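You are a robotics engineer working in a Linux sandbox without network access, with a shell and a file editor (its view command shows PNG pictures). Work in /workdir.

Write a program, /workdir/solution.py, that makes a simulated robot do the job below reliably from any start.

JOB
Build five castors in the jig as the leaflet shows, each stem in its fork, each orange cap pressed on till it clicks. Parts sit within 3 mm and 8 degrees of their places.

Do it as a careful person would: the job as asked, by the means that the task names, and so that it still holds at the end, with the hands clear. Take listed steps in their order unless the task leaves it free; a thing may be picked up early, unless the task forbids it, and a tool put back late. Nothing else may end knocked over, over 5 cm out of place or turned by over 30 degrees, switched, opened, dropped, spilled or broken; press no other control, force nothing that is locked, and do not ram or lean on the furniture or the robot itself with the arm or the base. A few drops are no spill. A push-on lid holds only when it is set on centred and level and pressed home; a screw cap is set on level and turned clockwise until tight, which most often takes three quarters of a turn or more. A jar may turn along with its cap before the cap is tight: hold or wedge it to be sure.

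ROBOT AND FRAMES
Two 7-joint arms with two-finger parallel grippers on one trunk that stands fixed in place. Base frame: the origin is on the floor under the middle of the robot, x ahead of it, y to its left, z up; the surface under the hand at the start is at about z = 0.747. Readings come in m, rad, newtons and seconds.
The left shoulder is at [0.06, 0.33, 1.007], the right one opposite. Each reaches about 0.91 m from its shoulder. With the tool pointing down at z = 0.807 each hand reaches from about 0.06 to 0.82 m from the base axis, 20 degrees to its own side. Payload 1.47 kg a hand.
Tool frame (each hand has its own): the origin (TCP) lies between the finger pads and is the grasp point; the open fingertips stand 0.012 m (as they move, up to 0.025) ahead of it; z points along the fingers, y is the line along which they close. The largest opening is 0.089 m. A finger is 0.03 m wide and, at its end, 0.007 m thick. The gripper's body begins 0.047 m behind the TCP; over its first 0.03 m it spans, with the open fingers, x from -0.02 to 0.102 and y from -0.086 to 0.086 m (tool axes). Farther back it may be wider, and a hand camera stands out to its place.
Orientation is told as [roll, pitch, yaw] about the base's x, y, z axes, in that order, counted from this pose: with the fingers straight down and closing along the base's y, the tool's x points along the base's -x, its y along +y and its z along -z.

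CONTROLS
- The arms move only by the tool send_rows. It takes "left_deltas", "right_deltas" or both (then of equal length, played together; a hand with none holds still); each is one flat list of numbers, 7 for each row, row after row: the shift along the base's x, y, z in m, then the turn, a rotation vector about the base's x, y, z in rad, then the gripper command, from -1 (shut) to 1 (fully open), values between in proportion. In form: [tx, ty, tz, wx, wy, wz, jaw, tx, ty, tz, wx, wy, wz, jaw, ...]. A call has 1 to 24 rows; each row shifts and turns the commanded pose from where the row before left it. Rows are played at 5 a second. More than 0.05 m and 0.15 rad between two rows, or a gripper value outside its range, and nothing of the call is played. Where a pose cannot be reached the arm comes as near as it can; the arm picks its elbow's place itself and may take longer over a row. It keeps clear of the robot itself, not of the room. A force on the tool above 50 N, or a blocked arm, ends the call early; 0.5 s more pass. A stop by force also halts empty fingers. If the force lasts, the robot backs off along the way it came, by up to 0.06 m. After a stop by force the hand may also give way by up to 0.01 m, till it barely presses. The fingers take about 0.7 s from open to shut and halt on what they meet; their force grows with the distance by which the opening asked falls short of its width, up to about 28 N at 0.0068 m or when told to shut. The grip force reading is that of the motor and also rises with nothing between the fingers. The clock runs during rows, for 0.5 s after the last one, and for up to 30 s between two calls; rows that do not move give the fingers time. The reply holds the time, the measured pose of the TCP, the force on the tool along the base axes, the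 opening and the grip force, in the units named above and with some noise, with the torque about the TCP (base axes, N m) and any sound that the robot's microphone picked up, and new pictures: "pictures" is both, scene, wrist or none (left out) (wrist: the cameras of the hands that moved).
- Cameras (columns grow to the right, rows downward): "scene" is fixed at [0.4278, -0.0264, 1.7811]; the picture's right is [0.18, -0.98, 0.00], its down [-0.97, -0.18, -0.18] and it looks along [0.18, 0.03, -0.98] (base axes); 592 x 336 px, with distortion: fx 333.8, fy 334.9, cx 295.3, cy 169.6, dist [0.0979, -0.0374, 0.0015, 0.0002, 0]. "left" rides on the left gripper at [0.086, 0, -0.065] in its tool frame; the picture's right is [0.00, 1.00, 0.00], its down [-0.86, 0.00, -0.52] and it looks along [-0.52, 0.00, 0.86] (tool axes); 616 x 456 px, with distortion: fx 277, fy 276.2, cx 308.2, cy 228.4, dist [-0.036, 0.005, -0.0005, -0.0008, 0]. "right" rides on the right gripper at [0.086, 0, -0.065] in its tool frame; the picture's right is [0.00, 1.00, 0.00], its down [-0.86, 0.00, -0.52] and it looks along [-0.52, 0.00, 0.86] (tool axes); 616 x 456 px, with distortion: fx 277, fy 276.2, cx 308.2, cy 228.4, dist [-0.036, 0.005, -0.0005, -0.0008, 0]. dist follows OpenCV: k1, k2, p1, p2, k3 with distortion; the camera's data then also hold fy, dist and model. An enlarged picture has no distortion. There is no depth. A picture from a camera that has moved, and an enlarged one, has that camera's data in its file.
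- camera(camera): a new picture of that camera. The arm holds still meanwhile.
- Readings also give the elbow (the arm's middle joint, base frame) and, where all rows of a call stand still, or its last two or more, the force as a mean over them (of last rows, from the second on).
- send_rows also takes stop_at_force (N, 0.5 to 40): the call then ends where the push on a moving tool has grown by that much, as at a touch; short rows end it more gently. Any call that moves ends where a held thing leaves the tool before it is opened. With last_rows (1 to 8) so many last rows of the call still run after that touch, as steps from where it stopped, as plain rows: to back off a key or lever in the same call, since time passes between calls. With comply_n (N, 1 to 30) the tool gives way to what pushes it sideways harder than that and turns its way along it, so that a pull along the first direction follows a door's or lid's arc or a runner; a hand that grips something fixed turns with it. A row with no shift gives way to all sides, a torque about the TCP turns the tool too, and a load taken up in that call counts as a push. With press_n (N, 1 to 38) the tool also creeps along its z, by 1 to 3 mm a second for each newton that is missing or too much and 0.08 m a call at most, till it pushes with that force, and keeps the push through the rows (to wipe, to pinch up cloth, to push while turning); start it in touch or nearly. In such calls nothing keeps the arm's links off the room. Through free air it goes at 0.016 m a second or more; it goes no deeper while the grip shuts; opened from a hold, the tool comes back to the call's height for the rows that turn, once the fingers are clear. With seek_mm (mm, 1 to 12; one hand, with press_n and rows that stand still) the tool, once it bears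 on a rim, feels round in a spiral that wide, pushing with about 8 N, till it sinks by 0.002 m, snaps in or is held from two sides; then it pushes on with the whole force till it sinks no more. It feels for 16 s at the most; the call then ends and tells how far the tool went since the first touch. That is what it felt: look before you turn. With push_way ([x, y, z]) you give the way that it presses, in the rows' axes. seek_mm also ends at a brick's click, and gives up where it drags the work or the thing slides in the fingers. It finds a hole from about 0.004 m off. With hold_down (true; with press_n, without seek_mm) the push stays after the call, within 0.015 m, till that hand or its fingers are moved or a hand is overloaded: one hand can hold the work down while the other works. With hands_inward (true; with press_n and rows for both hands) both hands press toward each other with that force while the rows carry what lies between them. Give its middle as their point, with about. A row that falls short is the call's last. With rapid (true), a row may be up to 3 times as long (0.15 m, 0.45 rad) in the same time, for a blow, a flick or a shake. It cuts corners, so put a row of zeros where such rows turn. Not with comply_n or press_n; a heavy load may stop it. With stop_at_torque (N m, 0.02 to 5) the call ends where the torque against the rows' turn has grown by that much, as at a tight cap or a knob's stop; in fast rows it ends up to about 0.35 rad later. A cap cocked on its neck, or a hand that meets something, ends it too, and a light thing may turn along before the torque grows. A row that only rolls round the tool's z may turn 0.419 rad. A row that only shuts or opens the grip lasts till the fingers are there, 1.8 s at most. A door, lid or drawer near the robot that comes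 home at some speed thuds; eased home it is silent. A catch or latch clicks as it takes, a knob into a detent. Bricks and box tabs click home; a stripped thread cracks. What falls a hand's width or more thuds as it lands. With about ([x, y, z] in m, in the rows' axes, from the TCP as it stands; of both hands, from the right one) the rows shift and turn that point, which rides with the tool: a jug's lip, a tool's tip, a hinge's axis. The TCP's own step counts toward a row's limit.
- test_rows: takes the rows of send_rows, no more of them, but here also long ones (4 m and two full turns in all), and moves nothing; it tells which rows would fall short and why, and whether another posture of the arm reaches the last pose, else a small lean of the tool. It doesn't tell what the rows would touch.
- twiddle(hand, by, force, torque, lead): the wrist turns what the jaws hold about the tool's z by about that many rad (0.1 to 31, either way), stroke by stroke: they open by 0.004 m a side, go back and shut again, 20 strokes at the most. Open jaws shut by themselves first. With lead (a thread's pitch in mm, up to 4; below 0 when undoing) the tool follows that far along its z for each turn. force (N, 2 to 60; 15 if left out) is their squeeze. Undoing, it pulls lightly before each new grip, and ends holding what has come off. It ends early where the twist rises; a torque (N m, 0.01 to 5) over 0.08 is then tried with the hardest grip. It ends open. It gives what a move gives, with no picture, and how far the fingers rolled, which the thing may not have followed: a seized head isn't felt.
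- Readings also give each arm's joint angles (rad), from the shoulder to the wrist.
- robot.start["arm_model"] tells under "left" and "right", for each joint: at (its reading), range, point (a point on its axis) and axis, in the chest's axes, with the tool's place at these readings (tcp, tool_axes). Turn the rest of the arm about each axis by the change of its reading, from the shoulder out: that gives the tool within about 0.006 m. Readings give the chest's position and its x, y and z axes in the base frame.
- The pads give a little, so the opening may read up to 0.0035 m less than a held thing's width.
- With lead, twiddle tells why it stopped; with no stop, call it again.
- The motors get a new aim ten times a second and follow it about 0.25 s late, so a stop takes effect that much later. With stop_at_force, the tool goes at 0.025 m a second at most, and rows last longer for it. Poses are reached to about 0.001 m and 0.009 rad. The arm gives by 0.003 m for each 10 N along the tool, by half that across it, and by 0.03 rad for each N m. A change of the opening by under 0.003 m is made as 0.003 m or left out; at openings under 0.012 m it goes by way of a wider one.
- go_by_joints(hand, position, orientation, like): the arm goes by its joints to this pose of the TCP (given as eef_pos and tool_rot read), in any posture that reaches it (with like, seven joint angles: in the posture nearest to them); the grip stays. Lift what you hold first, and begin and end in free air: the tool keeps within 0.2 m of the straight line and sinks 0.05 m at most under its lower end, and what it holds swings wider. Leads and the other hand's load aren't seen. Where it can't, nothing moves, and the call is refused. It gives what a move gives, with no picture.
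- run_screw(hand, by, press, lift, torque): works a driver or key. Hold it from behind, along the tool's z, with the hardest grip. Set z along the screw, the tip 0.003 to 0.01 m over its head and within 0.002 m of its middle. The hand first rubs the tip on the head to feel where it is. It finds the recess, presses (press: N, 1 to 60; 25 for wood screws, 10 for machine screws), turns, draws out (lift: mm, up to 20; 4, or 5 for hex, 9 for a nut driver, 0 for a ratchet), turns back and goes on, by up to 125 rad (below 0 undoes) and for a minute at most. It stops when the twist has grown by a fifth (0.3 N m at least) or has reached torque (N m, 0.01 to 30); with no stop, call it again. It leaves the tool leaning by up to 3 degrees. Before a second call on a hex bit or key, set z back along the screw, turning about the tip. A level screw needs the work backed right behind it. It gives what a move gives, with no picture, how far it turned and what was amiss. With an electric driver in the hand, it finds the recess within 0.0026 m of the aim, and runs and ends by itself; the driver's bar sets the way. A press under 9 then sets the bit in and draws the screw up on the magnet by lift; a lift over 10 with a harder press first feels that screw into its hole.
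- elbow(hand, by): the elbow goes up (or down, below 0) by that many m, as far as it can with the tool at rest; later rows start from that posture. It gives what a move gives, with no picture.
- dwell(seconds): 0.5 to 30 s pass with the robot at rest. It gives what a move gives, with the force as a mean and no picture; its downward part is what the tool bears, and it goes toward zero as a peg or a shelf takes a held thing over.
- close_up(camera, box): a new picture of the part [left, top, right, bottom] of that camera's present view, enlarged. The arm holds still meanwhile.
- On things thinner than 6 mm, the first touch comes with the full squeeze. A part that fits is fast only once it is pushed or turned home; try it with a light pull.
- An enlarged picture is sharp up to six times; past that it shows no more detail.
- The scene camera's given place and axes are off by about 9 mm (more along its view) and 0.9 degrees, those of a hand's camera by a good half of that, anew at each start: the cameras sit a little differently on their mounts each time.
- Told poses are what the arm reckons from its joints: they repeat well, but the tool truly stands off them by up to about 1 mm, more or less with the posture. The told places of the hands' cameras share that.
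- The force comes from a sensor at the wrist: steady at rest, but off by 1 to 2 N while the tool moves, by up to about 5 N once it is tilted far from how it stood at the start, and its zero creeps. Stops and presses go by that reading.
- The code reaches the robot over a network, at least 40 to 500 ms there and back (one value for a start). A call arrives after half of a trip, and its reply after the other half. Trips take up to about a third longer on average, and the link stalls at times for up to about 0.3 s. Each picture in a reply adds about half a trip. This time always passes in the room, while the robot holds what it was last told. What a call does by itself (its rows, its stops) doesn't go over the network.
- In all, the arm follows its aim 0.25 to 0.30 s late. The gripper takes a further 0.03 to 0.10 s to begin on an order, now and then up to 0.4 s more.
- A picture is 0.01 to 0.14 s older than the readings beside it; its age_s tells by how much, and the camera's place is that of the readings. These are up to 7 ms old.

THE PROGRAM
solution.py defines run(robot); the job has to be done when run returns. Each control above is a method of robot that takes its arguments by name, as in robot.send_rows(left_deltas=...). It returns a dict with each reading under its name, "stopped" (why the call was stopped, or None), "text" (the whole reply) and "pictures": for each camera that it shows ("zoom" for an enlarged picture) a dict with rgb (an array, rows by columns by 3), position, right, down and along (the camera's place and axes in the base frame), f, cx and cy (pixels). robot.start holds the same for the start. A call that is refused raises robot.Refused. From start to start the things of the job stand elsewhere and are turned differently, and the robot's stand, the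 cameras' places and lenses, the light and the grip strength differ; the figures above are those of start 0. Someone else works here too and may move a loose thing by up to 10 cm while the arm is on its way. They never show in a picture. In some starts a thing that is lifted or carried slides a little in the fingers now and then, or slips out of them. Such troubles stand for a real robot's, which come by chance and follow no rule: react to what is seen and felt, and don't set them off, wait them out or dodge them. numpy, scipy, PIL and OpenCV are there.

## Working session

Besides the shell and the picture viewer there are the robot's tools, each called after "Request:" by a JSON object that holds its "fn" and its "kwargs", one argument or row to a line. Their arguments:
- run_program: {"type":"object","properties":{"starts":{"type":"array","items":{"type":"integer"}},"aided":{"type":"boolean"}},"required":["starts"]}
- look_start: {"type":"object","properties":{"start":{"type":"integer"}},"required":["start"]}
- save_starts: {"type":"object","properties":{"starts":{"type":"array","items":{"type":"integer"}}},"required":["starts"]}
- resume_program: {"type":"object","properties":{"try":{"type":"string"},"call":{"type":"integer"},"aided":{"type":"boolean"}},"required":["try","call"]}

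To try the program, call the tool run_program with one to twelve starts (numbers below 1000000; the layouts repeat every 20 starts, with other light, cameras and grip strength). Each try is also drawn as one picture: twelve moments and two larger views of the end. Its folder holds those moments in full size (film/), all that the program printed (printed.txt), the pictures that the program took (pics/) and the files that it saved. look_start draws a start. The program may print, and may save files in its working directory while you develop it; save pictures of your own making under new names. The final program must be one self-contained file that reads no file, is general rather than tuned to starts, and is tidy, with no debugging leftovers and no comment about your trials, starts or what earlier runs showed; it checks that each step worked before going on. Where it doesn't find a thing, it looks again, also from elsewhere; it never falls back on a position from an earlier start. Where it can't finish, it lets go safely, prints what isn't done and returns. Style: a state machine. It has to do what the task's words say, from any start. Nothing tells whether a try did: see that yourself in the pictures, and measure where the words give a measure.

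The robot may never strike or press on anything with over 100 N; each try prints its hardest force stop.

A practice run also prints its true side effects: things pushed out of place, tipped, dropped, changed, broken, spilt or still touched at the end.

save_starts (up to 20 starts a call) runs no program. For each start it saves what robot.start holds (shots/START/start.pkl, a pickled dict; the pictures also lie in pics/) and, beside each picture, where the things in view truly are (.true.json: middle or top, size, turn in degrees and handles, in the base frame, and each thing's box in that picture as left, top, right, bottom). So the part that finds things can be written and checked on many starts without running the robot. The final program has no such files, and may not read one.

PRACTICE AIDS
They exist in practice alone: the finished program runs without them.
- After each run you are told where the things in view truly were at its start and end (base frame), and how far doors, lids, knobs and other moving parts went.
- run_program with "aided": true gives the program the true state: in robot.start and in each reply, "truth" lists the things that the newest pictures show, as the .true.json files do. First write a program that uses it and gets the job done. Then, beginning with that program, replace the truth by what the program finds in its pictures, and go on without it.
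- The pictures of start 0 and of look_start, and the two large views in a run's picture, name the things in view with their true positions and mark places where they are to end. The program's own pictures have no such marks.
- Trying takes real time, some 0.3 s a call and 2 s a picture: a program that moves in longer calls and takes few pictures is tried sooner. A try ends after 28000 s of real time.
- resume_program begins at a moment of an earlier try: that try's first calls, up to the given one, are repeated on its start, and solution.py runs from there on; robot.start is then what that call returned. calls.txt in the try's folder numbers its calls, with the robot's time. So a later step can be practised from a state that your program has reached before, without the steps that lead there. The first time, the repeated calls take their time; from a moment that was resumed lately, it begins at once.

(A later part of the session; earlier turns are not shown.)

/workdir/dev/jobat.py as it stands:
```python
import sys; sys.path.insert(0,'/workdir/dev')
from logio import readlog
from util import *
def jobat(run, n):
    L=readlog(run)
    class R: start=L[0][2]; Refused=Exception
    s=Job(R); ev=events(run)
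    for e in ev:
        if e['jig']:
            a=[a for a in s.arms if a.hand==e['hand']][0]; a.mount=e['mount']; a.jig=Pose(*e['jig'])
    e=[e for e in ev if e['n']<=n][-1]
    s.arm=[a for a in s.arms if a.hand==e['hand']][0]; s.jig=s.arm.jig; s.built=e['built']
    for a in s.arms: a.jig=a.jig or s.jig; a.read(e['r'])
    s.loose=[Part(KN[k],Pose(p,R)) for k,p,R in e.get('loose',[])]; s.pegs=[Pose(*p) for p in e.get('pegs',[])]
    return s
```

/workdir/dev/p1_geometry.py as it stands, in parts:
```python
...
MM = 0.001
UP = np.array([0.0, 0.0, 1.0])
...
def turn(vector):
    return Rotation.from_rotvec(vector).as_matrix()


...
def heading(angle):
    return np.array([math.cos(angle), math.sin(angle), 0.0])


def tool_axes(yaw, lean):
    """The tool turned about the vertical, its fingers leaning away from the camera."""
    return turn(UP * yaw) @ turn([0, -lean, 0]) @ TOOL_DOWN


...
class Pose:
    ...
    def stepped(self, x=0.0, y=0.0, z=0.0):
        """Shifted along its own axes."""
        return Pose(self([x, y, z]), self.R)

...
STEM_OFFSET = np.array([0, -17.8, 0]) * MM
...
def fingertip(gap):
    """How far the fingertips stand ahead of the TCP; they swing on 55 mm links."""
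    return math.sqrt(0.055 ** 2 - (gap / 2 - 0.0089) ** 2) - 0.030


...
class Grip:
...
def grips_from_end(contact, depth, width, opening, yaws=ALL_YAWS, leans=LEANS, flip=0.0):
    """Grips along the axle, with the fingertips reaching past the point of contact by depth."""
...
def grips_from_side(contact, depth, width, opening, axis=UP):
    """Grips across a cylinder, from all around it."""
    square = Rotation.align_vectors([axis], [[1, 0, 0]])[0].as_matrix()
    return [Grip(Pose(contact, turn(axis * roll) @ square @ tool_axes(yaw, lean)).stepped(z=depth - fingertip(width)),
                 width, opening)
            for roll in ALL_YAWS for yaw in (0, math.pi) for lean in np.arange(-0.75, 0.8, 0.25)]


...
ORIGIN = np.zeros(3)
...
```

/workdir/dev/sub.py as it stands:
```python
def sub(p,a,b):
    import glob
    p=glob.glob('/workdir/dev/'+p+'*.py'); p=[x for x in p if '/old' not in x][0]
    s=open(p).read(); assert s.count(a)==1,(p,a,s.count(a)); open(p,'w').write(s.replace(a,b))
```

```bash
cd /workdir/dev && mkdir -p old2 && cp p[0-9]_*.py trace.py old2/ && python3 - <<'E'
from sub import sub
# ---- grips
sub('p1_','''def grips_from_side(contact, depth, width, opening, axis=UP):
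    """Grips across a cylinder, from all around it."""
    square = Rotation.align_vectors([axis], [[1, 0, 0]])[0].as_matrix()
    return [Grip(Pose(contact, turn(axis * roll) @ square @ tool_axes(yaw, lean)).stepped(z=depth - fingertip(width)),
                 width, opening)
            for roll in ALL_YAWS for yaw in (0, math.pi) for lean in np.arange(-0.75, 0.8, 0.25)]
''','''def grips_from_side(contact, depth, width, opening, across, way):
    """Grips that close across one direction, with the fingers pointing more or less the other way."""
    axes = np.array([np.cross(across, way), across, way]).T
    tools = [Pose(contact, axes @ turn([0, lean, 0]) @ turn(UP * roll))
             for roll in (0, math.pi) for lean in np.arange(-0.75, 0.8, 0.25)]
    return [Grip(tool.stepped(z=depth - fingertip(width)), width, opening) for tool in tools]


def grips_around(contact, depth, width, opening, axis=UP):
    """Grips across a cylinder, from all around it."""
    ways = [turn(axis * roll) @ [0, 1, 0] for roll in ALL_YAWS]
    return [grip for way in ways for grip in grips_from_side(contact, depth, width, opening, np.cross(axis, way), way)]
''')
sub('p1_','rescue_grips=grips_from_side(ORIGIN, 0.008, 0.050, 0.064))','rescue_grips=grips_around(ORIGIN, 0.008, 0.050, 0.064)\n                  + grips_around(UP * 0.035, 0.005, 0.008, 0.024)\n                  + grips_from_end(ORIGIN, 0.004, 0.050, 0.064, flip=math.pi))')
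sub('p1_','''            + grips_from_side(STEM_OFFSET + [0.058, 0, 0], 0.005, 0.011, 0.024, axis=heading(0))
            + grips_from_side(STEM_OFFSET + [0.066, 0, 0], 0.005, 0.011, 0.022, axis=heading(0)))
''','''            + grips_around(STEM_OFFSET + [0.058, 0, 0], 0.005, 0.011, 0.024, axis=heading(0))
            + grips_around(STEM_OFFSET + [0.066, 0, 0], 0.005, 0.011, 0.022, axis=heading(0))
            + grips_from_side(heading(0.61) * 0.028, 0.009, 0.033, 0.046, UP, -heading(0.61))
            + grips_from_side(ORIGIN, 0.004, 0.017, 0.032, UP, heading(0.61)))
''')
sub('p1_','rescue_grips=grips_from_side(ORIGIN, 0.006, 0.050, 0.064))','rescue_grips=grips_around(ORIGIN, 0.006, 0.050, 0.064))')
sub('p1_','rescue_grips=grips_from_side(ORIGIN, 0.003, 0.022, 0.036)','rescue_grips=grips_around(ORIGIN, 0.003, 0.022, 0.036)')
sub('p1_','leans=(0,), flip=math.pi))','leans=(0, 0.08), flip=math.pi))')
sub('p1_','BOARD_BELOW_PLATE = 0.004','FLOORS = np.array([-12, -4, 0]) * MM  # the table, the boards and the plate')
sub('p2_','(r - g) / (r + g)])','2 * (r - g) / (r + g + 200)])')
E
grep -n "level" p3_find.py p6_job.py trace.py | grep -v "Pose.level"
```

```text
p3_find.py:61:def blobs(view, kind, near, span, level, screens=(), least=0.06):
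p3_find.py:64:    channel, radius, z = (ORANGE, 0.011, level + 0.008) if kind is CAP else (GREY, 0.021, level + 0.018)
p3_find.py:109:def identify(view, spot, level):
p3_find.py:123:def find_parts(view, near, span, level):
p3_find.py:124:    """The parts that the picture shows standing on the level, within span of a point."""
p3_find.py:125:    found = [identify(view, spot, level) for spot in blobs(view, BODY, near, span, level)]
p3_find.py:127:              for spot in blobs(view, CAP, near, span, level)]
p3_find.py:131:def settle(views, kind, pose, level):
p3_find.py:132:    """Fits a part that lies about so to several views; it is taken to stand level,
p3_find.py:133:    and on the given level, where the pictures allow that."""
p3_find.py:141:    gap = level + kind.rest - result.pose.p[2]
p3_find.py:147:def examine(views, part, level):
p3_find.py:151:    options = [settle(views, kind, pose, level)]
p3_find.py:154:        options += [settle(views, kind, pose, level), settle(views, kind, part.pose, level)]
p3_find.py:169:def locate(views, kind, spot, floors, level):
p3_find.py:179:    return [settle(views, kind, pose, level) for pose, _ in sorted(trials, key=lambda trial: -trial[1])[:6]]
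p6_job.py:76:    def level(self):
p6_job.py:177:        for part in find_parts(view, point, 0.24, self.level):
p6_job.py:251:        spots = blobs(view, self.wanted, point, 0.16, self.level, self.figures() * (self.wanted is not CAP), least)
p6_job.py:264:        floors = self.level + np.array([0.004, 0.025, 0.05] if self.on_jig(spot) else [-0.002])
p6_job.py:265:        found = locate(views, kind, spot, floors, self.level)
p6_job.py:266:        found += [settle(views, kind, self.seated(seat, kind).pose, self.level)
p6_job.py:294:        seen = examine(views, part, self.level)
p6_job.py:377:        tool = tool.raised(self.level - self.lowest(tool))
trace.py:26:        if s.part.pose.tilt > 0.01 or abs(s.part.pose.p[2] - s.level - s.part.kind.rest) > 1e-4: _line.append('t%d z%.1f' % (np.degrees(s.part.pose.tilt), 1e3 * (s.part.pose.p[2] - s.level - s.part.kind.rest)))
```

```bash
cd /workdir; ls dev; wc -l dev/p*_*.py; cat dev/p1_geometry.py
```

```text
base.py
build.sh
cal006.pkl
cam.py
e1.py
e2.py
e3.py
e4.py
e5.py
e6.py
e7.py
e8.py
harness.py
jobat.py
kin.py
logio.py
m1.py
m2.py
m3.py
m4.py
m5.py
m6.py
m7.py
mont.py
old1
old2
p1_geometry.py
p2_vision.py
p3_find.py
p4_arm.py
p5_plan.py
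p6_job.py
rb2.py
rbuild.py
show.py
sub.py
t1.py
t10.py
t11.py
t12.py
t13.py
t14.py
t15.py
t16.py
t17.py
t18.py
t19.py
t2.py
t20.py
t21.py
t22.py
t23.py
t3.py
t4.py
t5.py
t6.py
t7.py
t8.py
t9.py
trace.py
util.py
xbuild.sh
xl.npy
xr.npy
  279 dev/p1_geometry.py
  219 dev/p2_vision.py
  194 dev/p3_find.py
  148 dev/p4_arm.py
   84 dev/p5_plan.py
  471 dev/p6_job.py
 1395 total
"""Builds five twin-wheel castors in the jig, in the order of the leaflet:
axle wheels into the rings, bodies on the axles, plain wheels, then the caps."""
import math
from dataclasses import dataclass
from enum import Enum, auto

import cv2
import numpy as np
from scipy import ndimage
from scipy.optimize import least_squares
from scipy.spatial.transform import Rotation

# ---------------------------------------------------------------------------
# Geometry
# ---------------------------------------------------------------------------

MM = 0.001
UP = np.array([0.0, 0.0, 1.0])
TOOL_DOWN = np.diag([-1.0, 1.0, -1.0])


def turn(vector):
    return Rotation.from_rotvec(vector).as_matrix()


def wrap(angle, period=2 * math.pi):
    return (angle + period / 2) % period - period / 2


def distance(a, b):
    """How far two points lie apart as seen from above."""
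    return np.linalg.norm(np.subtract(a, b)[..., :2], axis=-1)


def angle_between(a, b):
    return math.acos(np.clip(a @ b, -1, 1))


def heading(angle):
    return np.array([math.cos(angle), math.sin(angle), 0.0])


def tool_axes(yaw, lean):
    """The tool turned about the vertical, its fingers leaning away from the camera."""
    return turn(UP * yaw) @ turn([0, -lean, 0]) @ TOOL_DOWN


def slope(tool):
    return angle_between(tool.R[:, 2], -UP)


@dataclass(eq=False)
class Pose:
    p: np.ndarray
    R: np.ndarray

    @staticmethod
    def level(p, yaw=0.0):
        return Pose(np.array(p, float), turn(UP * yaw))

    def __call__(self, points):
        return np.asarray(points) @ self.R.T + self.p

    def __matmul__(self, other):
        return Pose(self(other.p), self.R @ other.R)

    def inverse(self):
        return Pose(-self.R.T @ self.p, self.R.T)

    def moved(self, twist):
        """Shifted by twist[:3] and turned about its own origin by twist[3:]."""
        return Pose(self.p + twist[:3], turn(twist[3:]) @ self.R)

    def twist_to(self, other):
        return np.r_[other.p - self.p, Rotation.from_matrix(other.R @ self.R.T).as_rotvec()]

    def raised(self, height):
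        return Pose(self.p + UP * height, self.R)

    def stepped(self, x=0.0, y=0.0, z=0.0):
        """Shifted along its own axes."""
        return Pose(self([x, y, z]), self.R)

    @property
    def yaw(self):
        return math.atan2(self.R[1, 0] - self.R[0, 1], self.R[0, 0] + self.R[1, 1])

    @property
    def tilt(self):
        return angle_between(self.R[:, 2], UP)


# ---------------------------------------------------------------------------
# Shapes of the parts (mm; origin in the middle of the part, z along the axle)
# ---------------------------------------------------------------------------

GREY, BLUE, ORANGE = range(3)


@dataclass(eq=False)
class Outline:
    """A convex solid, or a loop on a face; sign tells whether its inside is higher
    (1) or lower (-1) in the picture's channel than its outside, or either (0)."""
    points: np.ndarray
    channel: int = GREY
    sign: int = -1
    face: np.ndarray = None
    hole: bool = False


def loop(radius, z, count=40, start=0.0, end=360.0):
    a = np.radians(np.linspace(start, end, count, endpoint=end - start < 360))
    return np.stack([radius * np.cos(a), radius * np.sin(a), np.full(count, z)], 1) * MM


def lathe(*profile):
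    return np.vstack([loop(radius, z) for radius, z in profile])


def along_stem(*profile):
    return lathe(*profile)[:, [2, 0, 1]] + STEM_OFFSET


def prism(corners, half):
    return np.array([(x, y, z) for x, y in corners for z in (-half, half)]) * MM


def arc(radii, half, start, end):
    return np.vstack([loop(r, z, 5, start, end) for r in radii for z in (-half, half)])


STEM_OFFSET = np.array([0, -17.8, 0]) * MM

TYRE = Outline(lathe((23.3, -8), (24.7, -6.5), (25, 0), (24.7, 6.5), (23.3, 8)), sign=0)
WHEEL_FACES = [Outline(loop(21.4, 8), face=UP), Outline(loop(21.4, -8), face=-UP)]
AXLE = Outline(lathe((4, 8), (4, 48.4), (3.4, 49)), sign=0)
PLAIN_WHEEL_SHAPE = [TYRE, *WHEEL_FACES]
AXLE_WHEEL_SHAPE = [TYRE, AXLE, *WHEEL_FACES]
BODY_SHAPE = [
    Outline(lathe((21.8, -5.5), (21.8, 5.5))),
    Outline(prism([(0, -21.9), (19.4, -24.8), (30, -24.5), (30, -7), (27, -3), (0, 0)], 5.4)),
    Outline(along_stem((4, 16), (8.1, 20), (8.1, 40))),
    Outline(along_stem((5.5, 40), (5.5, 61), (4, 62.5)), sign=0),
    *(Outline(arc((27, 29.3), 16.6, a, a + 21.6)) for a in (-8.6, 13, 34.5, 56)),
    Outline(np.vstack([arc((27,), 5.5, -8.6, 77.6), arc((0,), 5.5, 0, 0)])),
]
CAP_SHAPE = [Outline(lathe((11, -5.3), (11, 2.5), (8.85, 4.8)), ORANGE, 1)]
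RING_SHAPE = [Outline(lathe((29.5, 0), (29.5, 5.6)), BLUE, 1),
              *(Outline(loop(r, z), BLUE, -1, UP, hole=True) for r, z in ((25.4, 0), (25.4, 3.7), (27.2, 5.6)))]
FORK_SHAPE = [Outline(prism([(46.5, -29.5), (54.5, -29.5), (54.5, -6.5), (46.5, -6.5)], 14.5) + UP * 0.0145, BLUE, 1)]
PEG_SHAPE = [Outline(lathe((7, -19), (7, -8))), Outline(lathe((3.3, -8), (3.3, 6))),
             Outline(prism([(46, -25), (54, -25), (54, -11), (46, -11)], 6.5) - UP * 0.012)]

# The jig's frame lies on its plate, amid the five rings, with x along the stems.
RINGS = np.array([(-42, -85, 0), (-42, 0, 0), (-42, 85, 0), (63, -42.5, 0), (63, 42.5, 0)]) * MM
FLOORS = np.array([-12, -4, 0]) * MM  # the table, the boards and the plate


def points_of(shape):
    return np.vstack([outline.points for outline in shape])


# ---------------------------------------------------------------------------
# The gripper, and the ways in which it can hold each part
# ---------------------------------------------------------------------------

ALL_YAWS = np.radians(np.arange(0, 360, 8))
LEANS = (0, 0.08, 0.16, -0.16, 0.22, 0.28, -0.28, 0.34, 0.42, 0.5)


def fingertip(gap):
    """How far the fingertips stand ahead of the TCP; they swing on 55 mm links."""
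    return math.sqrt(0.055 ** 2 - (gap / 2 - 0.0089) ** 2) - 0.030


def gripper_boxes(gap):
    """Lowest and highest corners, in the tool's frame, of the camera, the wrist, the palm and the fingers."""
    tip, pad = fingertip(gap), gap / 2
    boxes = [((0.024, -0.045, -0.1), (0.102, 0.045, -0.047)), ((-0.055, -0.055, -0.25), (0.055, 0.055, -0.1)),
             ((-0.03, -0.09, -0.1), (0.024, 0.09, -0.045))]
    for side in (-1, 1):
        for inner, outer, back, front in ((0, 0.008, 0.045, 0), (0, 0.016, 0.045, 0.014), (0.002, 0.045, 0.09, 0.036)):
            boxes.append(((-0.0155, side * (pad + inner), tip - back), (0.0155, side * (pad + outer), tip - front)))
    return np.sort(np.array(boxes), axis=1)


def gripper_points(gap, count=2):
    """A grid of points in each of the gripper's boxes."""
    shares = np.stack(np.meshgrid(*[np.linspace(0, 1, count)] * 3), -1).reshape(-1, 3)
    return np.vstack([low + shares * (high - low) for low, high in gripper_boxes(gap)])


@dataclass(eq=False)
class Grip:
    tool: Pose  # in the part's frame
    width: float
    opening: float

    @property
    def slant(self):
        """The angle between the fingers and the axle."""
        return math.pi - self.tool.tilt


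def grips_from_end(contact, depth, width, opening, yaws=ALL_YAWS, leans=LEANS, flip=0.0):
    """Grips along the axle, with the fingertips reaching past the point of contact by depth."""
    grips = []
    for lean in leans:
        for yaw in np.multiply(yaws, math.cos(flip)):
            axes = turn([flip, 0, 0]) @ tool_axes(yaw, lean)
            tool = Pose(contact, axes).stepped(z=depth - 0.013 * abs(lean) - fingertip(width))
            grips.append(Grip(tool, width, opening))
    return grips


def grips_from_side(contact, depth, width, opening, across, way):
    """Grips that close across one direction, with the fingers pointing more or less the other way."""
    axes = np.array([np.cross(across, way), across, way]).T
    tools = [Pose(contact, axes @ turn([0, lean, 0]) @ turn(UP * roll))
             for roll in (0, math.pi) for lean in np.arange(-0.75, 0.8, 0.25)]
    return [Grip(tool.stepped(z=depth - fingertip(width)), width, opening) for tool in tools]


def grips_around(contact, depth, width, opening, axis=UP):
    """Grips across a cylinder, from all around it."""
    ways = [turn(axis * roll) @ [0, 1, 0] for roll in ALL_YAWS]
    return [grip for way in ways for grip in grips_from_side(contact, depth, width, opening, np.cross(axis, way), way)]


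@dataclass(eq=False)
class Kind:
    """A sort of part, and how it is handled."""
    name: str
    shape: list
    rest: float          # height of its origin over the board
    seated: float        # the same over the jig's plate, once it is in place
    travel: float        # how far it slides into its place
    grips: list          # those with which it can be set in
    rescue_grips: list   # those for when it has fallen over
    round: bool = True


ORIGIN = np.zeros(3)
HUB_AND_HOOD = heading(0.61) * 0.0037, 0.0065, 0.051, 0.066, np.radians([125, 135, 145, -55, -45, -65])
AXLE_WHEEL = Kind('axle wheel', AXLE_WHEEL_SHAPE, rest=0.008, seated=0.008, travel=0.006,
                  grips=grips_from_end(UP * 0.035, 0.015, 0.008, 0.034),
                  rescue_grips=grips_around(ORIGIN, 0.008, 0.050, 0.064)
                  + grips_around(UP * 0.035, 0.005, 0.008, 0.024)
                  + grips_from_end(ORIGIN, 0.004, 0.050, 0.064, flip=math.pi))
BODY = Kind('body', BODY_SHAPE, rest=0.019, seated=0.025, travel=0.041, round=False,
            grips=grips_from_end(*HUB_AND_HOOD),
            rescue_grips=grips_from_end(*HUB_AND_HOOD, flip=math.pi)
            + grips_around(STEM_OFFSET + [0.058, 0, 0], 0.005, 0.011, 0.024, axis=heading(0))
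            + grips_around(STEM_OFFSET + [0.066, 0, 0], 0.005, 0.011, 0.022, axis=heading(0))
            + grips_from_side(heading(0.61) * 0.028, 0.009, 0.033, 0.046, UP, -heading(0.61))
            + grips_from_side(ORIGIN, 0.004, 0.017, 0.032, UP, heading(0.61)))
PLAIN_WHEEL = Kind('plain wheel', PLAIN_WHEEL_SHAPE, rest=0.008, seated=0.042, travel=0.023,
                   grips=grips_from_end(ORIGIN, 0.006, 0.050, 0.062),
                   rescue_grips=grips_around(ORIGIN, 0.006, 0.050, 0.064))
CAP = Kind('cap', CAP_SHAPE, rest=0.0053, seated=0.0555, travel=0.007,
           grips=grips_from_end(ORIGIN, 0.0038, 0.022, 0.036),
           rescue_grips=grips_around(ORIGIN, 0.003, 0.022, 0.036)
           + grips_from_end(ORIGIN, -0.002, 0.022, 0.036, leans=(0, 0.08), flip=math.pi))
LEAFLET = (AXLE_WHEEL, BODY, PLAIN_WHEEL, CAP)


@dataclass(eq=False)
class Part:
    kind: Kind
    pose: Pose
    support: float = 1.0  # the share of its edges that the pictures showed

    @property
    def points(self):
        return self.pose(points_of(self.kind.shape))

    @property
    def figure(self):
        return self.kind.shape, self.pose
```

```bash
cd /workdir; cat dev/p2_vision.py
```

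```text
# ---------------------------------------------------------------------------
# Seeing
# ---------------------------------------------------------------------------

class View:
    """One picture; that of a hand camera comes with the pose of the tool that carried it."""

    def __init__(self, picture, tool=None, gap=0.0, mount=np.zeros(6)):
        self.tool, self.gap = tool, gap
        axes = np.array([picture['right'], picture['down'], picture['along']], float).T
        self.told = Pose(np.array(picture['position'], float), Rotation.from_matrix(axes).as_matrix())
        self.focal = np.array([picture['f'], picture.get('fy', picture['f'])])
        self.centre = np.array([picture['cx'], picture['cy']])
        self.dist = np.array(picture.get('dist', np.zeros(5)), float)
        self.remount(mount)
        rgb = cv2.GaussianBlur(np.asarray(picture['rgb'], np.float32), (0, 0), 0.6) + 6
        r, g, b = cv2.split(rgb)
        self.channels = np.stack([(r + g + b) / 3, (b - r) / (b + r), 2 * (r - g) / (r + g + 200)])

    def remount(self, mount):
        self.camera = self.told @ Pose(mount[:3], turn(mount[3:]))

    def project(self, points):
        q = (points - self.camera.p) @ self.camera.R
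        x, y = np.moveaxis(q[..., :2] / np.maximum(q[..., 2:], 0.005), -1, 0)
        k1, k2, p1, p2, k3 = self.dist
        rr = np.minimum(x * x + y * y, 4)
        gain = 1 + rr * (k1 + rr * (k2 + rr * k3))
        u = x * gain + 2 * p1 * x * y + p2 * (rr + 2 * x * x)
        v = y * gain + 2 * p2 * x * y + p1 * (rr + 2 * y * y)
        return np.stack([u, v], -1) * self.focal + self.centre

    def values(self, channel, pixels):
        index = np.broadcast_to(channel, pixels.shape[:-1])
        return ndimage.map_coordinates(self.channels, [index, pixels[..., 1], pixels[..., 0]],
                                       order=1, mode='nearest')

    def shows(self, points, margin=6):
        """Which points lie in the picture and are not behind the gripper."""
        pixels = self.project(points)
        size = np.array(self.channels.shape[:0:-1])
        clear = ((pixels > margin) & (pixels < size - margin)).all(-1)
        if self.tool is None:
            return clear
        to_tool = self.tool.inverse()
        eye = to_tool(self.camera.p)
        way = to_tool(points) - eye + 1e-9
        for low, high in gripper_boxes(self.gap)[2:]:
            ta, tb = (low - eye) / way, (high - eye) / way
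            enter, leave = np.minimum(ta, tb).max(-1), np.maximum(ta, tb).min(-1)
            clear &= (enter > leave) | (enter > 1.15) | (leave < 0)
        return clear

    def plan(self, channel, low, high, z, step, screens=()):
        """The picture laid out on the level plane at z, and where it shows that plane."""
        x, y = np.meshgrid(np.arange(low[0], high[0], step), np.arange(low[1], high[1], step), indexing='ij')
        points = np.stack([x, y, np.full_like(x, z)], -1)
        pixels, shown = self.project(points), self.shows(points)
        for polygon in silhouettes(self, screens):
            shown &= ~inside(polygon, pixels, 3.0)
        return self.values(channel, pixels), shown


def hull_of(pixels):
    return cv2.convexHull(pixels.astype(np.float32), returnPoints=False)[:, 0]


def sides_of(polygon):
    """Length and outward normal of each side of a convex polygon."""
    side = np.roll(polygon, -1, 0) - polygon
    length = np.linalg.norm(side, axis=1) + 1e-9
    normal = np.stack([side[:, 1], -side[:, 0]], 1) / length[:, None]
    return length, normal * np.sign(np.sum((polygon - polygon.mean(0)) * normal))


def inside(polygon, pixels, margin):
    normal = sides_of(polygon)[1]
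    return (pixels @ normal.T - (polygon * normal).sum(1) < margin).all(-1)


def silhouettes(view, things):
    """The polygons that things, given as (shape, pose), cover in the picture."""
    pixels = [view.project(pose(o.points)) for shape, pose in things for o in shape if o.face is None]
    return [p[hull_of(p)] for p in pixels]


class Edges:
    """Points along the edges that a shape should show in a view."""

    def __init__(self, view, shape, pose, screens=(), spacing=3.0):
        self.view = view
        eye = pose.inverse()(view.camera.p)
        drawn = [o for o in shape if o.face is None or o.face @ (eye - o.points[0]) > 0.02]
        pixels = [view.project(pose(o.points)) for o in drawn]
        hulls = [hull_of(p) for p in pixels]
        solids = {k: pixels[k][hulls[k]] for k, o in enumerate(drawn) if o.face is None}
        covered = silhouettes(view, screens)
        columns = []
        for k, outline in enumerate(drawn):
            corners = outline.points[hulls[k]]
            length, normal = sides_of(pixels[k][hulls[k]])
            run = np.r_[0, np.cumsum(length)]
            at = np.linspace(0, run[-1], int(np.clip(run[-1] / spacing, 12, 150)), endpoint=False)
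            side = np.searchsorted(run, at, 'right') - 1
            share = ((at - run[side]) / length[side])[:, None]
            points = corners[side] * (1 - share) + np.roll(corners, -1, 0)[side] * share
            spots = view.project(pose(points))
            keep = view.shows(pose(points))
            for j, polygon in solids.items():
                if j != k and (drawn[j] is AXLE or (outline.face is None and outline is not AXLE)):
                    keep &= ~inside(polygon, spots, 1.0)
            for j, other in enumerate(drawn):
                if j != k and outline.hole and other.hole:
                    keep &= inside(pixels[j][hulls[j]], spots, 0.0)
            for polygon in covered:
                keep &= ~inside(polygon, spots, 3.0)
            count = keep.sum()
            columns.append((points[keep], normal[side][keep], np.full(count, outline.channel),
                            np.full(count, outline.sign), np.full(count, k)))
        self.points, self.normals, self.channel, self.sign, self.outline = map(np.concatenate, zip(*columns))

    def contrast(self, pixels, reach):
        """The step across each edge, in the sense expected, and its strength, 1 being a clear edge.
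        A change of tint adds to the strength, as it tells a thing from a shadow."""
        extra = (slice(None),) + (None,) * (pixels.ndim - 2)
        offset, channel, sign = self.normals[extra] * reach, self.channel[extra], self.sign[extra]
        inner, outer = self.view.values(channel, pixels - offset), self.view.values(channel, pixels + offset)
        step = np.where(sign == 0, np.abs(inner - outer), sign * (inner - outer))
        tint = np.abs(self.view.values(BLUE, pixels - offset) - self.view.values(BLUE, pixels + offset)) * (step > 0)
        return step, np.where(channel == GREY, step / (0.12 * (inner + outer)) + tint / 0.1, step / 0.1)

    def match(self, pose, twists, reach):
        """How well the picture agrees with the shape when it is moved by each twist (0 to 1)."""
        points = np.einsum('kij,nj->nki', turn(twists[:, 3:]), self.points @ pose.R.T) + pose.p + twists[:, :3]
        weight = np.where(self.sign == 0, 0.4, 1.0)
        return weight @ np.tanh(self.contrast(self.view.project(points), reach)[1] / 3) / max(weight.sum(), 8)

    def snap(self, pose, width):
        """Finds the true edge within width pixels of each point."""
        steps = np.arange(-width - 0.5, width + 0.6, 0.5)
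        pixels = self.view.project(pose(self.points))
        step, strength = self.contrast(pixels[:, None] + steps[:, None] * self.normals[:, None], 1.0)
        peak = (step[:, 1:-1] >= step[:, :-2]) & (step[:, 1:-1] >= step[:, 2:])
        merit = peak * np.minimum(strength[:, 1:-1], 2.5) * np.exp(-0.5 * (steps[1:-1] / width) ** 2)
        best, row = np.argmax(merit, 1) + 1, np.arange(len(pixels))
        before, top, after = (step[row, best + k] for k in (-1, 0, 1))
        self.offset = steps[best] + 0.25 * (before - after) / np.minimum(before - 2 * top + after, -1e-9)
        self.offset = np.clip(self.offset, -width - 1, width + 1)
        self.target = pixels + self.offset[:, None] * self.normals
        self.found = merit[row, best - 1] > 0.25
        self.weight = self.found * np.minimum(strength[row, best], 1) * np.where(self.sign == 0, 0.6, 1)
        return self

    def misfit(self, pose):
        return self.weight * ((self.view.project(pose(self.points)) - self.target) * self.normals).sum(1)


@dataclass
class Fit:
    pose: Pose
    support: float
    count: int


def fit(views, shape, pose, freedom, screens=(), widths=(5, 3, 2, 2)):
    """Moves the shape along the twists in freedom, each as long as the pose may
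    well be off, till its edges lie on those of the pictures."""
    start, freedom = pose, np.array(freedom, float)
    amount = np.zeros(len(freedom))
    for width in widths:
        edges = [Edges(view, shape, pose, screens).snap(pose, width) for view in views]

        def misfit(x):
            trial = start.moved(x @ freedom)
            return np.concatenate([e.misfit(trial) for e in edges] + [0.3 * x])

        amount = least_squares(misfit, amount, loss='cauchy', f_scale=width / 5, max_nfev=12).x
        pose = start.moved(amount @ freedom)
    edges = [Edges(view, shape, pose, screens).snap(pose, widths[-1]) for view in views]
    good = np.concatenate([e.found & (np.abs(e.offset) < 0.6 * widths[-1]) for e in edges])
    weight = np.concatenate([np.where(e.sign == 0, 0.4, 1.0) for e in edges])
    return Fit(pose, float(weight @ good / max(weight.sum(), 15)), len(good))


def scan(view, shape, pose, freedom, counts, screens=(), reach=2.5):
    """The best of a grid of poses that spans each twist of freedom both ways, and its match."""
    axes = np.meshgrid(*(np.linspace(-1, 1, n) for n in counts), indexing='ij')
    twists = np.stack([a.ravel() for a in axes], 1) @ np.array(freedom, float)
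    match = Edges(view, shape, pose, screens, spacing=2 * reach).match(pose, twists, reach)
    return pose.moved(twists[np.argmax(match)]), float(match.max())


def wander(views, shape, pose, freedom, screens=()):
    """Closes in on the best pose by trying ever smaller random twists, and gives its match."""
    random = np.random.default_rng(0)
    for spread, reach in ((1, 5), (1, 4), (0.6, 4), (0.5, 3), (0.3, 3), (0.2, 2)):
        twists = random.normal(0, spread, (300, len(freedom))) @ np.array(freedom)
        twists[0] = 0
        match = np.mean([Edges(view, shape, pose, screens, spacing=7).match(pose, twists, reach) for view in views], 0)
        pose = pose.moved(twists[np.argsort(match)[-4:]].mean(0))
    return pose, float(match.max())


def shift(way, length):
    return np.r_[np.asarray(way) * length, 0, 0, 0]


def spin(axis, angle):
    return np.r_[0, 0, 0, np.asarray(axis) * angle]


def on_plane(length):
    return [shift([1, 0, 0], length), shift([0, 1, 0], length)]


def in_space(length):
    return on_plane(length) + [shift(UP, length)]
```

```bash
cd /workdir; cat dev/p3_find.py; cat dev/t20.py
```

```text
# ---------------------------------------------------------------------------
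# Finding the jig and the parts
# ---------------------------------------------------------------------------

SURE, LIKELY = 0.7, 0.6
AXLE_SEEN = 0.33


def find_jig(view, near, span, heights):
    """The pose at which the five blue rings match the picture best, if they do."""
    step, half = 0.003, 42
    low = near - span - half * step
    grid = np.stack(np.meshgrid(*[np.arange(-half, half + 1) * step] * 2, indexing='ij'), -1)
    best, found = 0.3, None
    for z in heights:
        blue, shown = view.plan(BLUE, low, near + span + half * step, z, step)
        blue = np.clip(blue - ndimage.grey_opening(blue, 7), 0, 0.25) * shown
        blue = cv2.GaussianBlur(blue.astype(np.float32), (0, 0), 1)
        for yaw in np.radians(np.arange(0, 360, 4)):
            centres = Pose.level([0, 0, 0], yaw)(RINGS)[:, :2]
            radius = np.linalg.norm(grid[:, :, None] - centres, axis=-1).min(-1)
            template = np.exp(-0.5 * ((radius - 0.028) / 0.004) ** 2).astype(np.float32)
            match = cv2.matchTemplate(blue, template, cv2.TM_CCOEFF_NORMED)
            cell = np.unravel_index(np.argmax(match), match.shape)
            if match[cell] > best:
                best, found = match[cell], Pose.level([*(low[:2] + (np.array(cell) + half) * step), z], yaw)
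    return found


def calibrate(views, jig):
    """The camera's true place on its mount and the jig's pose, from several views of the rings,
    with the share of the rings' edges that they explain."""
    pattern = [Outline(RING_SHAPE[0].points + ring, BLUE, 1) for ring in RINGS]
    seen = []
    for view in views:
        rough = scan(view, pattern, jig, on_plane(0.016) + [shift(UP, 0.012)], (17, 17, 7))[0]
        seen.append([fit([view], RING_SHAPE, rough @ Pose.level(ring), in_space(0.003)).pose for ring in RINGS])

    def unpack(x):
        for view in views:
            view.remount(x[:6])
        pose = jig.moved(np.r_[x[6:9], UP * x[9]])
        return pose, [pose @ Pose.level(ring) for ring in RINGS]

    def misfit(x):
        rings = unpack(x)[1]
        return np.concatenate([e.misfit(rings[k]) + e.weight * e.sign * x[10] for k, e in edges] + [20 * x[:10]])

    x = np.zeros(11)
    for width, scale in ((2, 5.0), (3, 0.6), (2, 0.4), (2, 0.4)):
        edges = [(k, Edges(view, RING_SHAPE, ring, spacing=5).snap(ring, width))
                 for view, rings in zip(views, seen) for k, ring in enumerate(rings)]
        x = least_squares(misfit, x, loss='cauchy', f_scale=scale, x_scale=[MM] * 10 + [0.1]).x
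        pose, rings = unpack(x)
        seen = [rings] * len(views)
    return x[:6], pose, np.concatenate([e.found & (np.abs(e.offset) < 1.2) for _, e in edges]).mean()


def blobs(view, kind, near, span, level, screens=(), least=0.06):
    """Where the picture shows something of a part's colour and size, the plainest first."""
    step = 0.002
    channel, radius, z = (ORANGE, 0.011, level + 0.008) if kind is CAP else (GREY, 0.021, level + 0.018)
    image, shown = view.plan(channel, near - span, near + span, z, step, screens)
    if channel == GREY:
        image = -np.log(image) / 2.5

    def blurred(size):
        return (ndimage.gaussian_filter(image * shown, size * radius / step)
                / (ndimage.gaussian_filter(shown * 1.0, size * radius / step) + 0.02))

    image = image - np.median(image[shown]) if shown.any() else image
    relief = (blurred(0.55) - blurred(1.4)) * shown
    peaks = (relief == ndimage.maximum_filter(relief, int(radius / step) * 2 + 1)) & (relief > least)
    cells = sorted(np.argwhere(peaks), key=lambda cell: -relief[tuple(cell)])
    return [np.r_[near[:2] - span + cell * step, z] for cell in cells]


def has_axle(view, pose):
    """How clearly an axle stands out from a wheel."""
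    heights = np.arange(0.012, 0.047, 0.002)
    across = np.cross(pose.R[:, 2], pose.p - view.camera.p)
    across /= np.linalg.norm(across) + 1e-9
    line = pose(np.outer(heights, UP))
    seen = view.shows(line)
    grey = view.values(GREY, view.project(line[:, None] + np.outer([-6.5, -2.5, 0, 2.5, 6.5], across) * MM))
    step = np.abs(np.log(grey[:, [1, 3]] / grey[:, [0, 4]])).sum(1)
    return float(np.median(step[seen])) if seen.any() else 0.0


def swivel(kind, pose, angle):
    return [] if kind.round else [spin(pose.R[:, 2], angle)]


def any_way(kind, pose, length, angle):
    return in_space(length) + [spin(pose.R[:, 0], angle), spin(pose.R[:, 1], angle)] + swivel(kind, pose, angle)


def refit(views, kind, pose, span, screens=()):
    """Finds a part anew that has kept its height and its tilt, and lies within span of the pose."""
    count = 2 * math.ceil(span / 0.0015) + 1
    twist = swivel(kind, pose, 0.15)
    pose = scan(views[-1], kind.shape, pose, on_plane(span) + twist, (count, count) + (5,) * len(twist), screens)[0]
    result = fit(views, kind.shape, pose, on_plane(0.003) + twist, screens)
    return Part(kind, result.pose, result.support)


def identify(view, spot, level):
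    """The wheel or body that explains a dark spot best."""
    wheel = refit([view], PLAIN_WHEEL, Pose.level([*spot[:2], level + PLAIN_WHEEL.rest]), 0.016)
    if has_axle(view, wheel.pose) > AXLE_SEEN:
        wheel = refit([view], AXLE_WHEEL, wheel.pose, 0.0015)
    if wheel.support > 0.78:
        return wheel
    trials = [Pose.level([*spot[:2], level + BODY.rest], yaw).stepped(x=-0.012)
              for yaw in np.radians(np.arange(0, 360, 15))]
    matches = sorted((scan(view, BODY_SHAPE, trial, on_plane(0.027), (19, 19), reach=3) for trial in trials),
                     key=lambda match: -match[1])
    return max(wheel, *(refit([view], BODY, pose, 0.004) for pose, _ in matches[:2]), key=lambda part: part.support)


def find_parts(view, near, span, level):
    """The parts that the picture shows standing on the level, within span of a point."""
    found = [identify(view, spot, level) for spot in blobs(view, BODY, near, span, level)]
    found += [refit([view], CAP, Pose.level([*spot[:2], level + CAP.rest]), 0.005)
              for spot in blobs(view, CAP, near, span, level)]
    return [part for part in found if part.support > SURE and view.shows(part.points).mean() > 0.85]


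def settle(views, kind, pose, level):
    """Fits a part that lies about so to several views; it is taken to stand level,
    and on the given level, where the pictures allow that."""
    free = fit(views, kind.shape, pose, any_way(kind, pose, 0.004, 0.1))
    pose = free.pose
    plumb = UP * np.sign(pose.R[2, 2])
    if angle_between(pose.R[:, 2], plumb) > (0.25 if kind is CAP else 0.07):
        return Part(kind, pose, free.support)
    pose = Pose(pose.p, Rotation.align_vectors([plumb], [pose.R[:, 2]])[0].as_matrix() @ pose.R)
    result = fit(views, kind.shape, pose, in_space(0.003) + swivel(kind, pose, 0.1))
    gap = level + kind.rest - result.pose.p[2]
    if abs(gap) < 0.002:
        result = fit(views, kind.shape, result.pose.raised(gap), on_plane(0.003) + swivel(kind, pose, 0.1))
    return Part(kind, result.pose, result.support)


def examine(views, part, level):
    """A known part as closer views show it."""
    kind = part.kind
    pose = refit(views[-1:], kind, part.pose, 0.006).pose
    options = [settle(views, kind, pose, level)]
    if options[0].support < 0.8:
        pose = wander(views, kind.shape, pose, any_way(kind, pose, 0.003, 0.15))[0]
        options += [settle(views, kind, pose, level), settle(views, kind, part.pose, level)]
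    return max(options, key=lambda option: option.support)


def postures(kind):
    """Rotations that cover all the ways in which a part may lie."""
    step = math.pi / (6 if kind.round else 4)
    spins = [0] if kind.round else np.radians(np.arange(0, 360, 15))
    for tilt in np.arange(0, (math.pi / 2 if kind is PLAIN_WHEEL else math.pi) + 0.1, step):
        count = max(1, round(2 * math.pi * math.sin(tilt) / step))
        for way in np.linspace(0, 2 * math.pi, count, endpoint=False):
            for angle in spins:
                yield Rotation.from_euler('ZYZ', [way, tilt, angle]).as_matrix()


def locate(views, kind, spot, floors, level):
    """The likely poses of a part that lies near the spot in any way, on any of the floors."""
    points, trials = points_of(kind.shape), []
    for axes in postures(kind):
        low, high = (points @ axes.T).min(0), (points @ axes.T).max(0)
        for floor in floors:
            pose = Pose(np.r_[spot[:2] - (low + high)[:2] / 2, floor - low[2]], axes)
            trials.append(scan(views[0], kind.shape, pose, on_plane(0.024), (13, 13), reach=4))
    trials = sorted(trials, key=lambda trial: -trial[1])[:16]
    trials = [wander(views, kind.shape, pose, any_way(kind, pose, 0.004, 0.2)) for pose, _ in trials]
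    return [settle(views, kind, pose, level) for pose, _ in sorted(trials, key=lambda trial: -trial[1])[:6]]


def track(view, kind, held, search=False):
    """A held part's pose in the tool's frame, as an enlarged picture shows it."""
    x, y, z = view.tool.R.T
    pose = view.tool @ held
    swing = spin(y, 1) + shift(np.cross(y, pose.p - view.tool([0, 0, 0.018])), 1)
    if search:
        ways = [shift(x, 0.006), shift(z, 0.01), 0.25 * swing] + swivel(kind, pose, 0.2)
        pose = scan(view, kind.shape, pose, ways, (7, 13, 7, 5)[:len(ways)], reach=5)[0]
    ways = [shift(x, 0.0005), shift(y, 0.0003), shift(z, 0.001), 0.005 * swing]
    if not kind.round:
        ways += [spin(pose.R[:, 2], 0.02), spin(x, 0.005)]
    result = fit([view], kind.shape, pose, ways, widths=(8, 5, 3, 3))
    return Part(kind, view.tool.inverse() @ result.pose, result.support)
from jobat import *
from PIL import Image
from scipy.spatial import ConvexHull

def skin_and_shell(shape, count=90):
    solids = [o for o in shape if o.face is None and o.sign]
    points = points_of(solids)
    random = np.random.default_rng(0)
    trial = random.uniform(points.min(0) - 0.01, points.max(0) + 0.01, (8000, 3))
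    planes = [ConvexHull(o.points).equations for o in solids]
    depth = np.min([(trial @ p[:, :3].T + p[:, 3]).max(1) for p in planes], 0)
    return trial[(-0.002 < depth) & (depth < 0)][:count], trial[(0.004 < depth) & (depth < 0.008)][:count]

def guesses(views, kind, spot, floor, lam=0.7, N=30000, keep=300, shape=None):
    step, half = 0.002, 45
    low = np.r_[spot[:2] - half * step, floor - 0.01]
    grid = low + step * np.stack(np.meshgrid(*map(np.arange, (2 * half, 2 * half, 55)), indexing='ij'), -1)
    darks = []
    for view in views:
        grey = np.log(view.values(GREY, view.project(grid)))
        dark, light = np.percentile(grey, [3, 70])
        darks.append(np.clip((light - grey) / (light - dark) * 1.4, 0, 1))
    hull = ndimage.gaussian_filter(np.min(darks, 0), 0.8).astype(np.float32)
    solid = hull.copy(); solid[:, :, :3] = -2
    skin, shell = skin_and_shell(shape or kind.shape)
    middle = skin.mean(0); pts = ((np.vstack([skin, shell]) - middle) / step).astype(np.float32); n = len(skin)
    def score(p, R):
        cells = (pts @ R.transpose(0, 2, 1).astype(np.float32) + ((p - low) / step + 0.5)[:, None].astype(np.float32)).astype(int)
        flat = np.ravel_multi_index(np.moveaxis(cells, -1, 0), hull.shape, mode='clip')
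        return solid.ravel()[flat[:, :n]].mean(1) - lam * hull.ravel()[flat[:, n:]].mean(1)
    random = np.random.default_rng(0)
    p = np.r_[spot[:2], floor + 0.025] + random.normal(0, 0.012, (N, 3)); R = Rotation.random(N, random_state=0).as_matrix()
    s = score(p, R)
    for k, spread in ((3000, 1), (3000, 1), (1000, 0.8), (1000, 0.6), (300, 0.5), (300, 0.4), (300, 0.3), (300,0.2)):
        best = np.argsort(-s)[:k]; p, R, s = p[best], R[best], s[best]
        for _ in range(8):
            q = p + random.normal(0, 0.004 * spread, p.shape); Q = turn(random.normal(0, 0.25 * spread, p.shape)) @ R
            t = score(q, Q); up = t > s
            p[up], R[up], s[up] = q[up], Q[up], t[up]
    out = []
    for i in np.argsort(-s):
        pose = Pose(p[i] - R[i] @ middle, R[i])
        if all(np.abs(pose(skin) - o(skin)).max() > 0.012 for o, _ in out): out.append((pose, s[i]))
    return out[:16]

if __name__ == '__main__':
    run='017_start33'; D=load2(run); s=jobat(run,2); V=[mk(d,s.arm.mount) for d in D]
    views=[V[i] for i in (1,3,5,7)]
    t=time.time(); g=guesses(views,BODY,np.array([.597,-.086,.77]),s.level); print(time.time()-t)
    best=None
    for pose,sc in g:
        w,m=wander(views,BODY_SHAPE,pose,any_way(BODY,pose,0.003,0.12)); p=settle(views,BODY,w,s.level)
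        print('%.2f'%sc,pose.p,np.degrees(pose.tilt).round(),'->','%.2f'%m,p.pose.p,np.degrees(p.pose.tilt).round(),'%.2f'%p.support, np.linalg.norm(pose.twist_to(p.pose)[3:]).round(2))
        if best is None or p.support>best.support: best=p
    print(time.time()-t); pickle.dump((best.pose.p,best.pose.R),open('/tmp/p33.pkl','wb'))
    ims=[overlay(v,[best.figure],half=100,k=1.8,at=np.array([.589,-.09,.775])) for v in V[:8]]
    Image.fromarray(np.vstack([np.hstack(ims[i:i+4]) for i in range(0,len(ims),4)])).save('/tmp/a.png')
```

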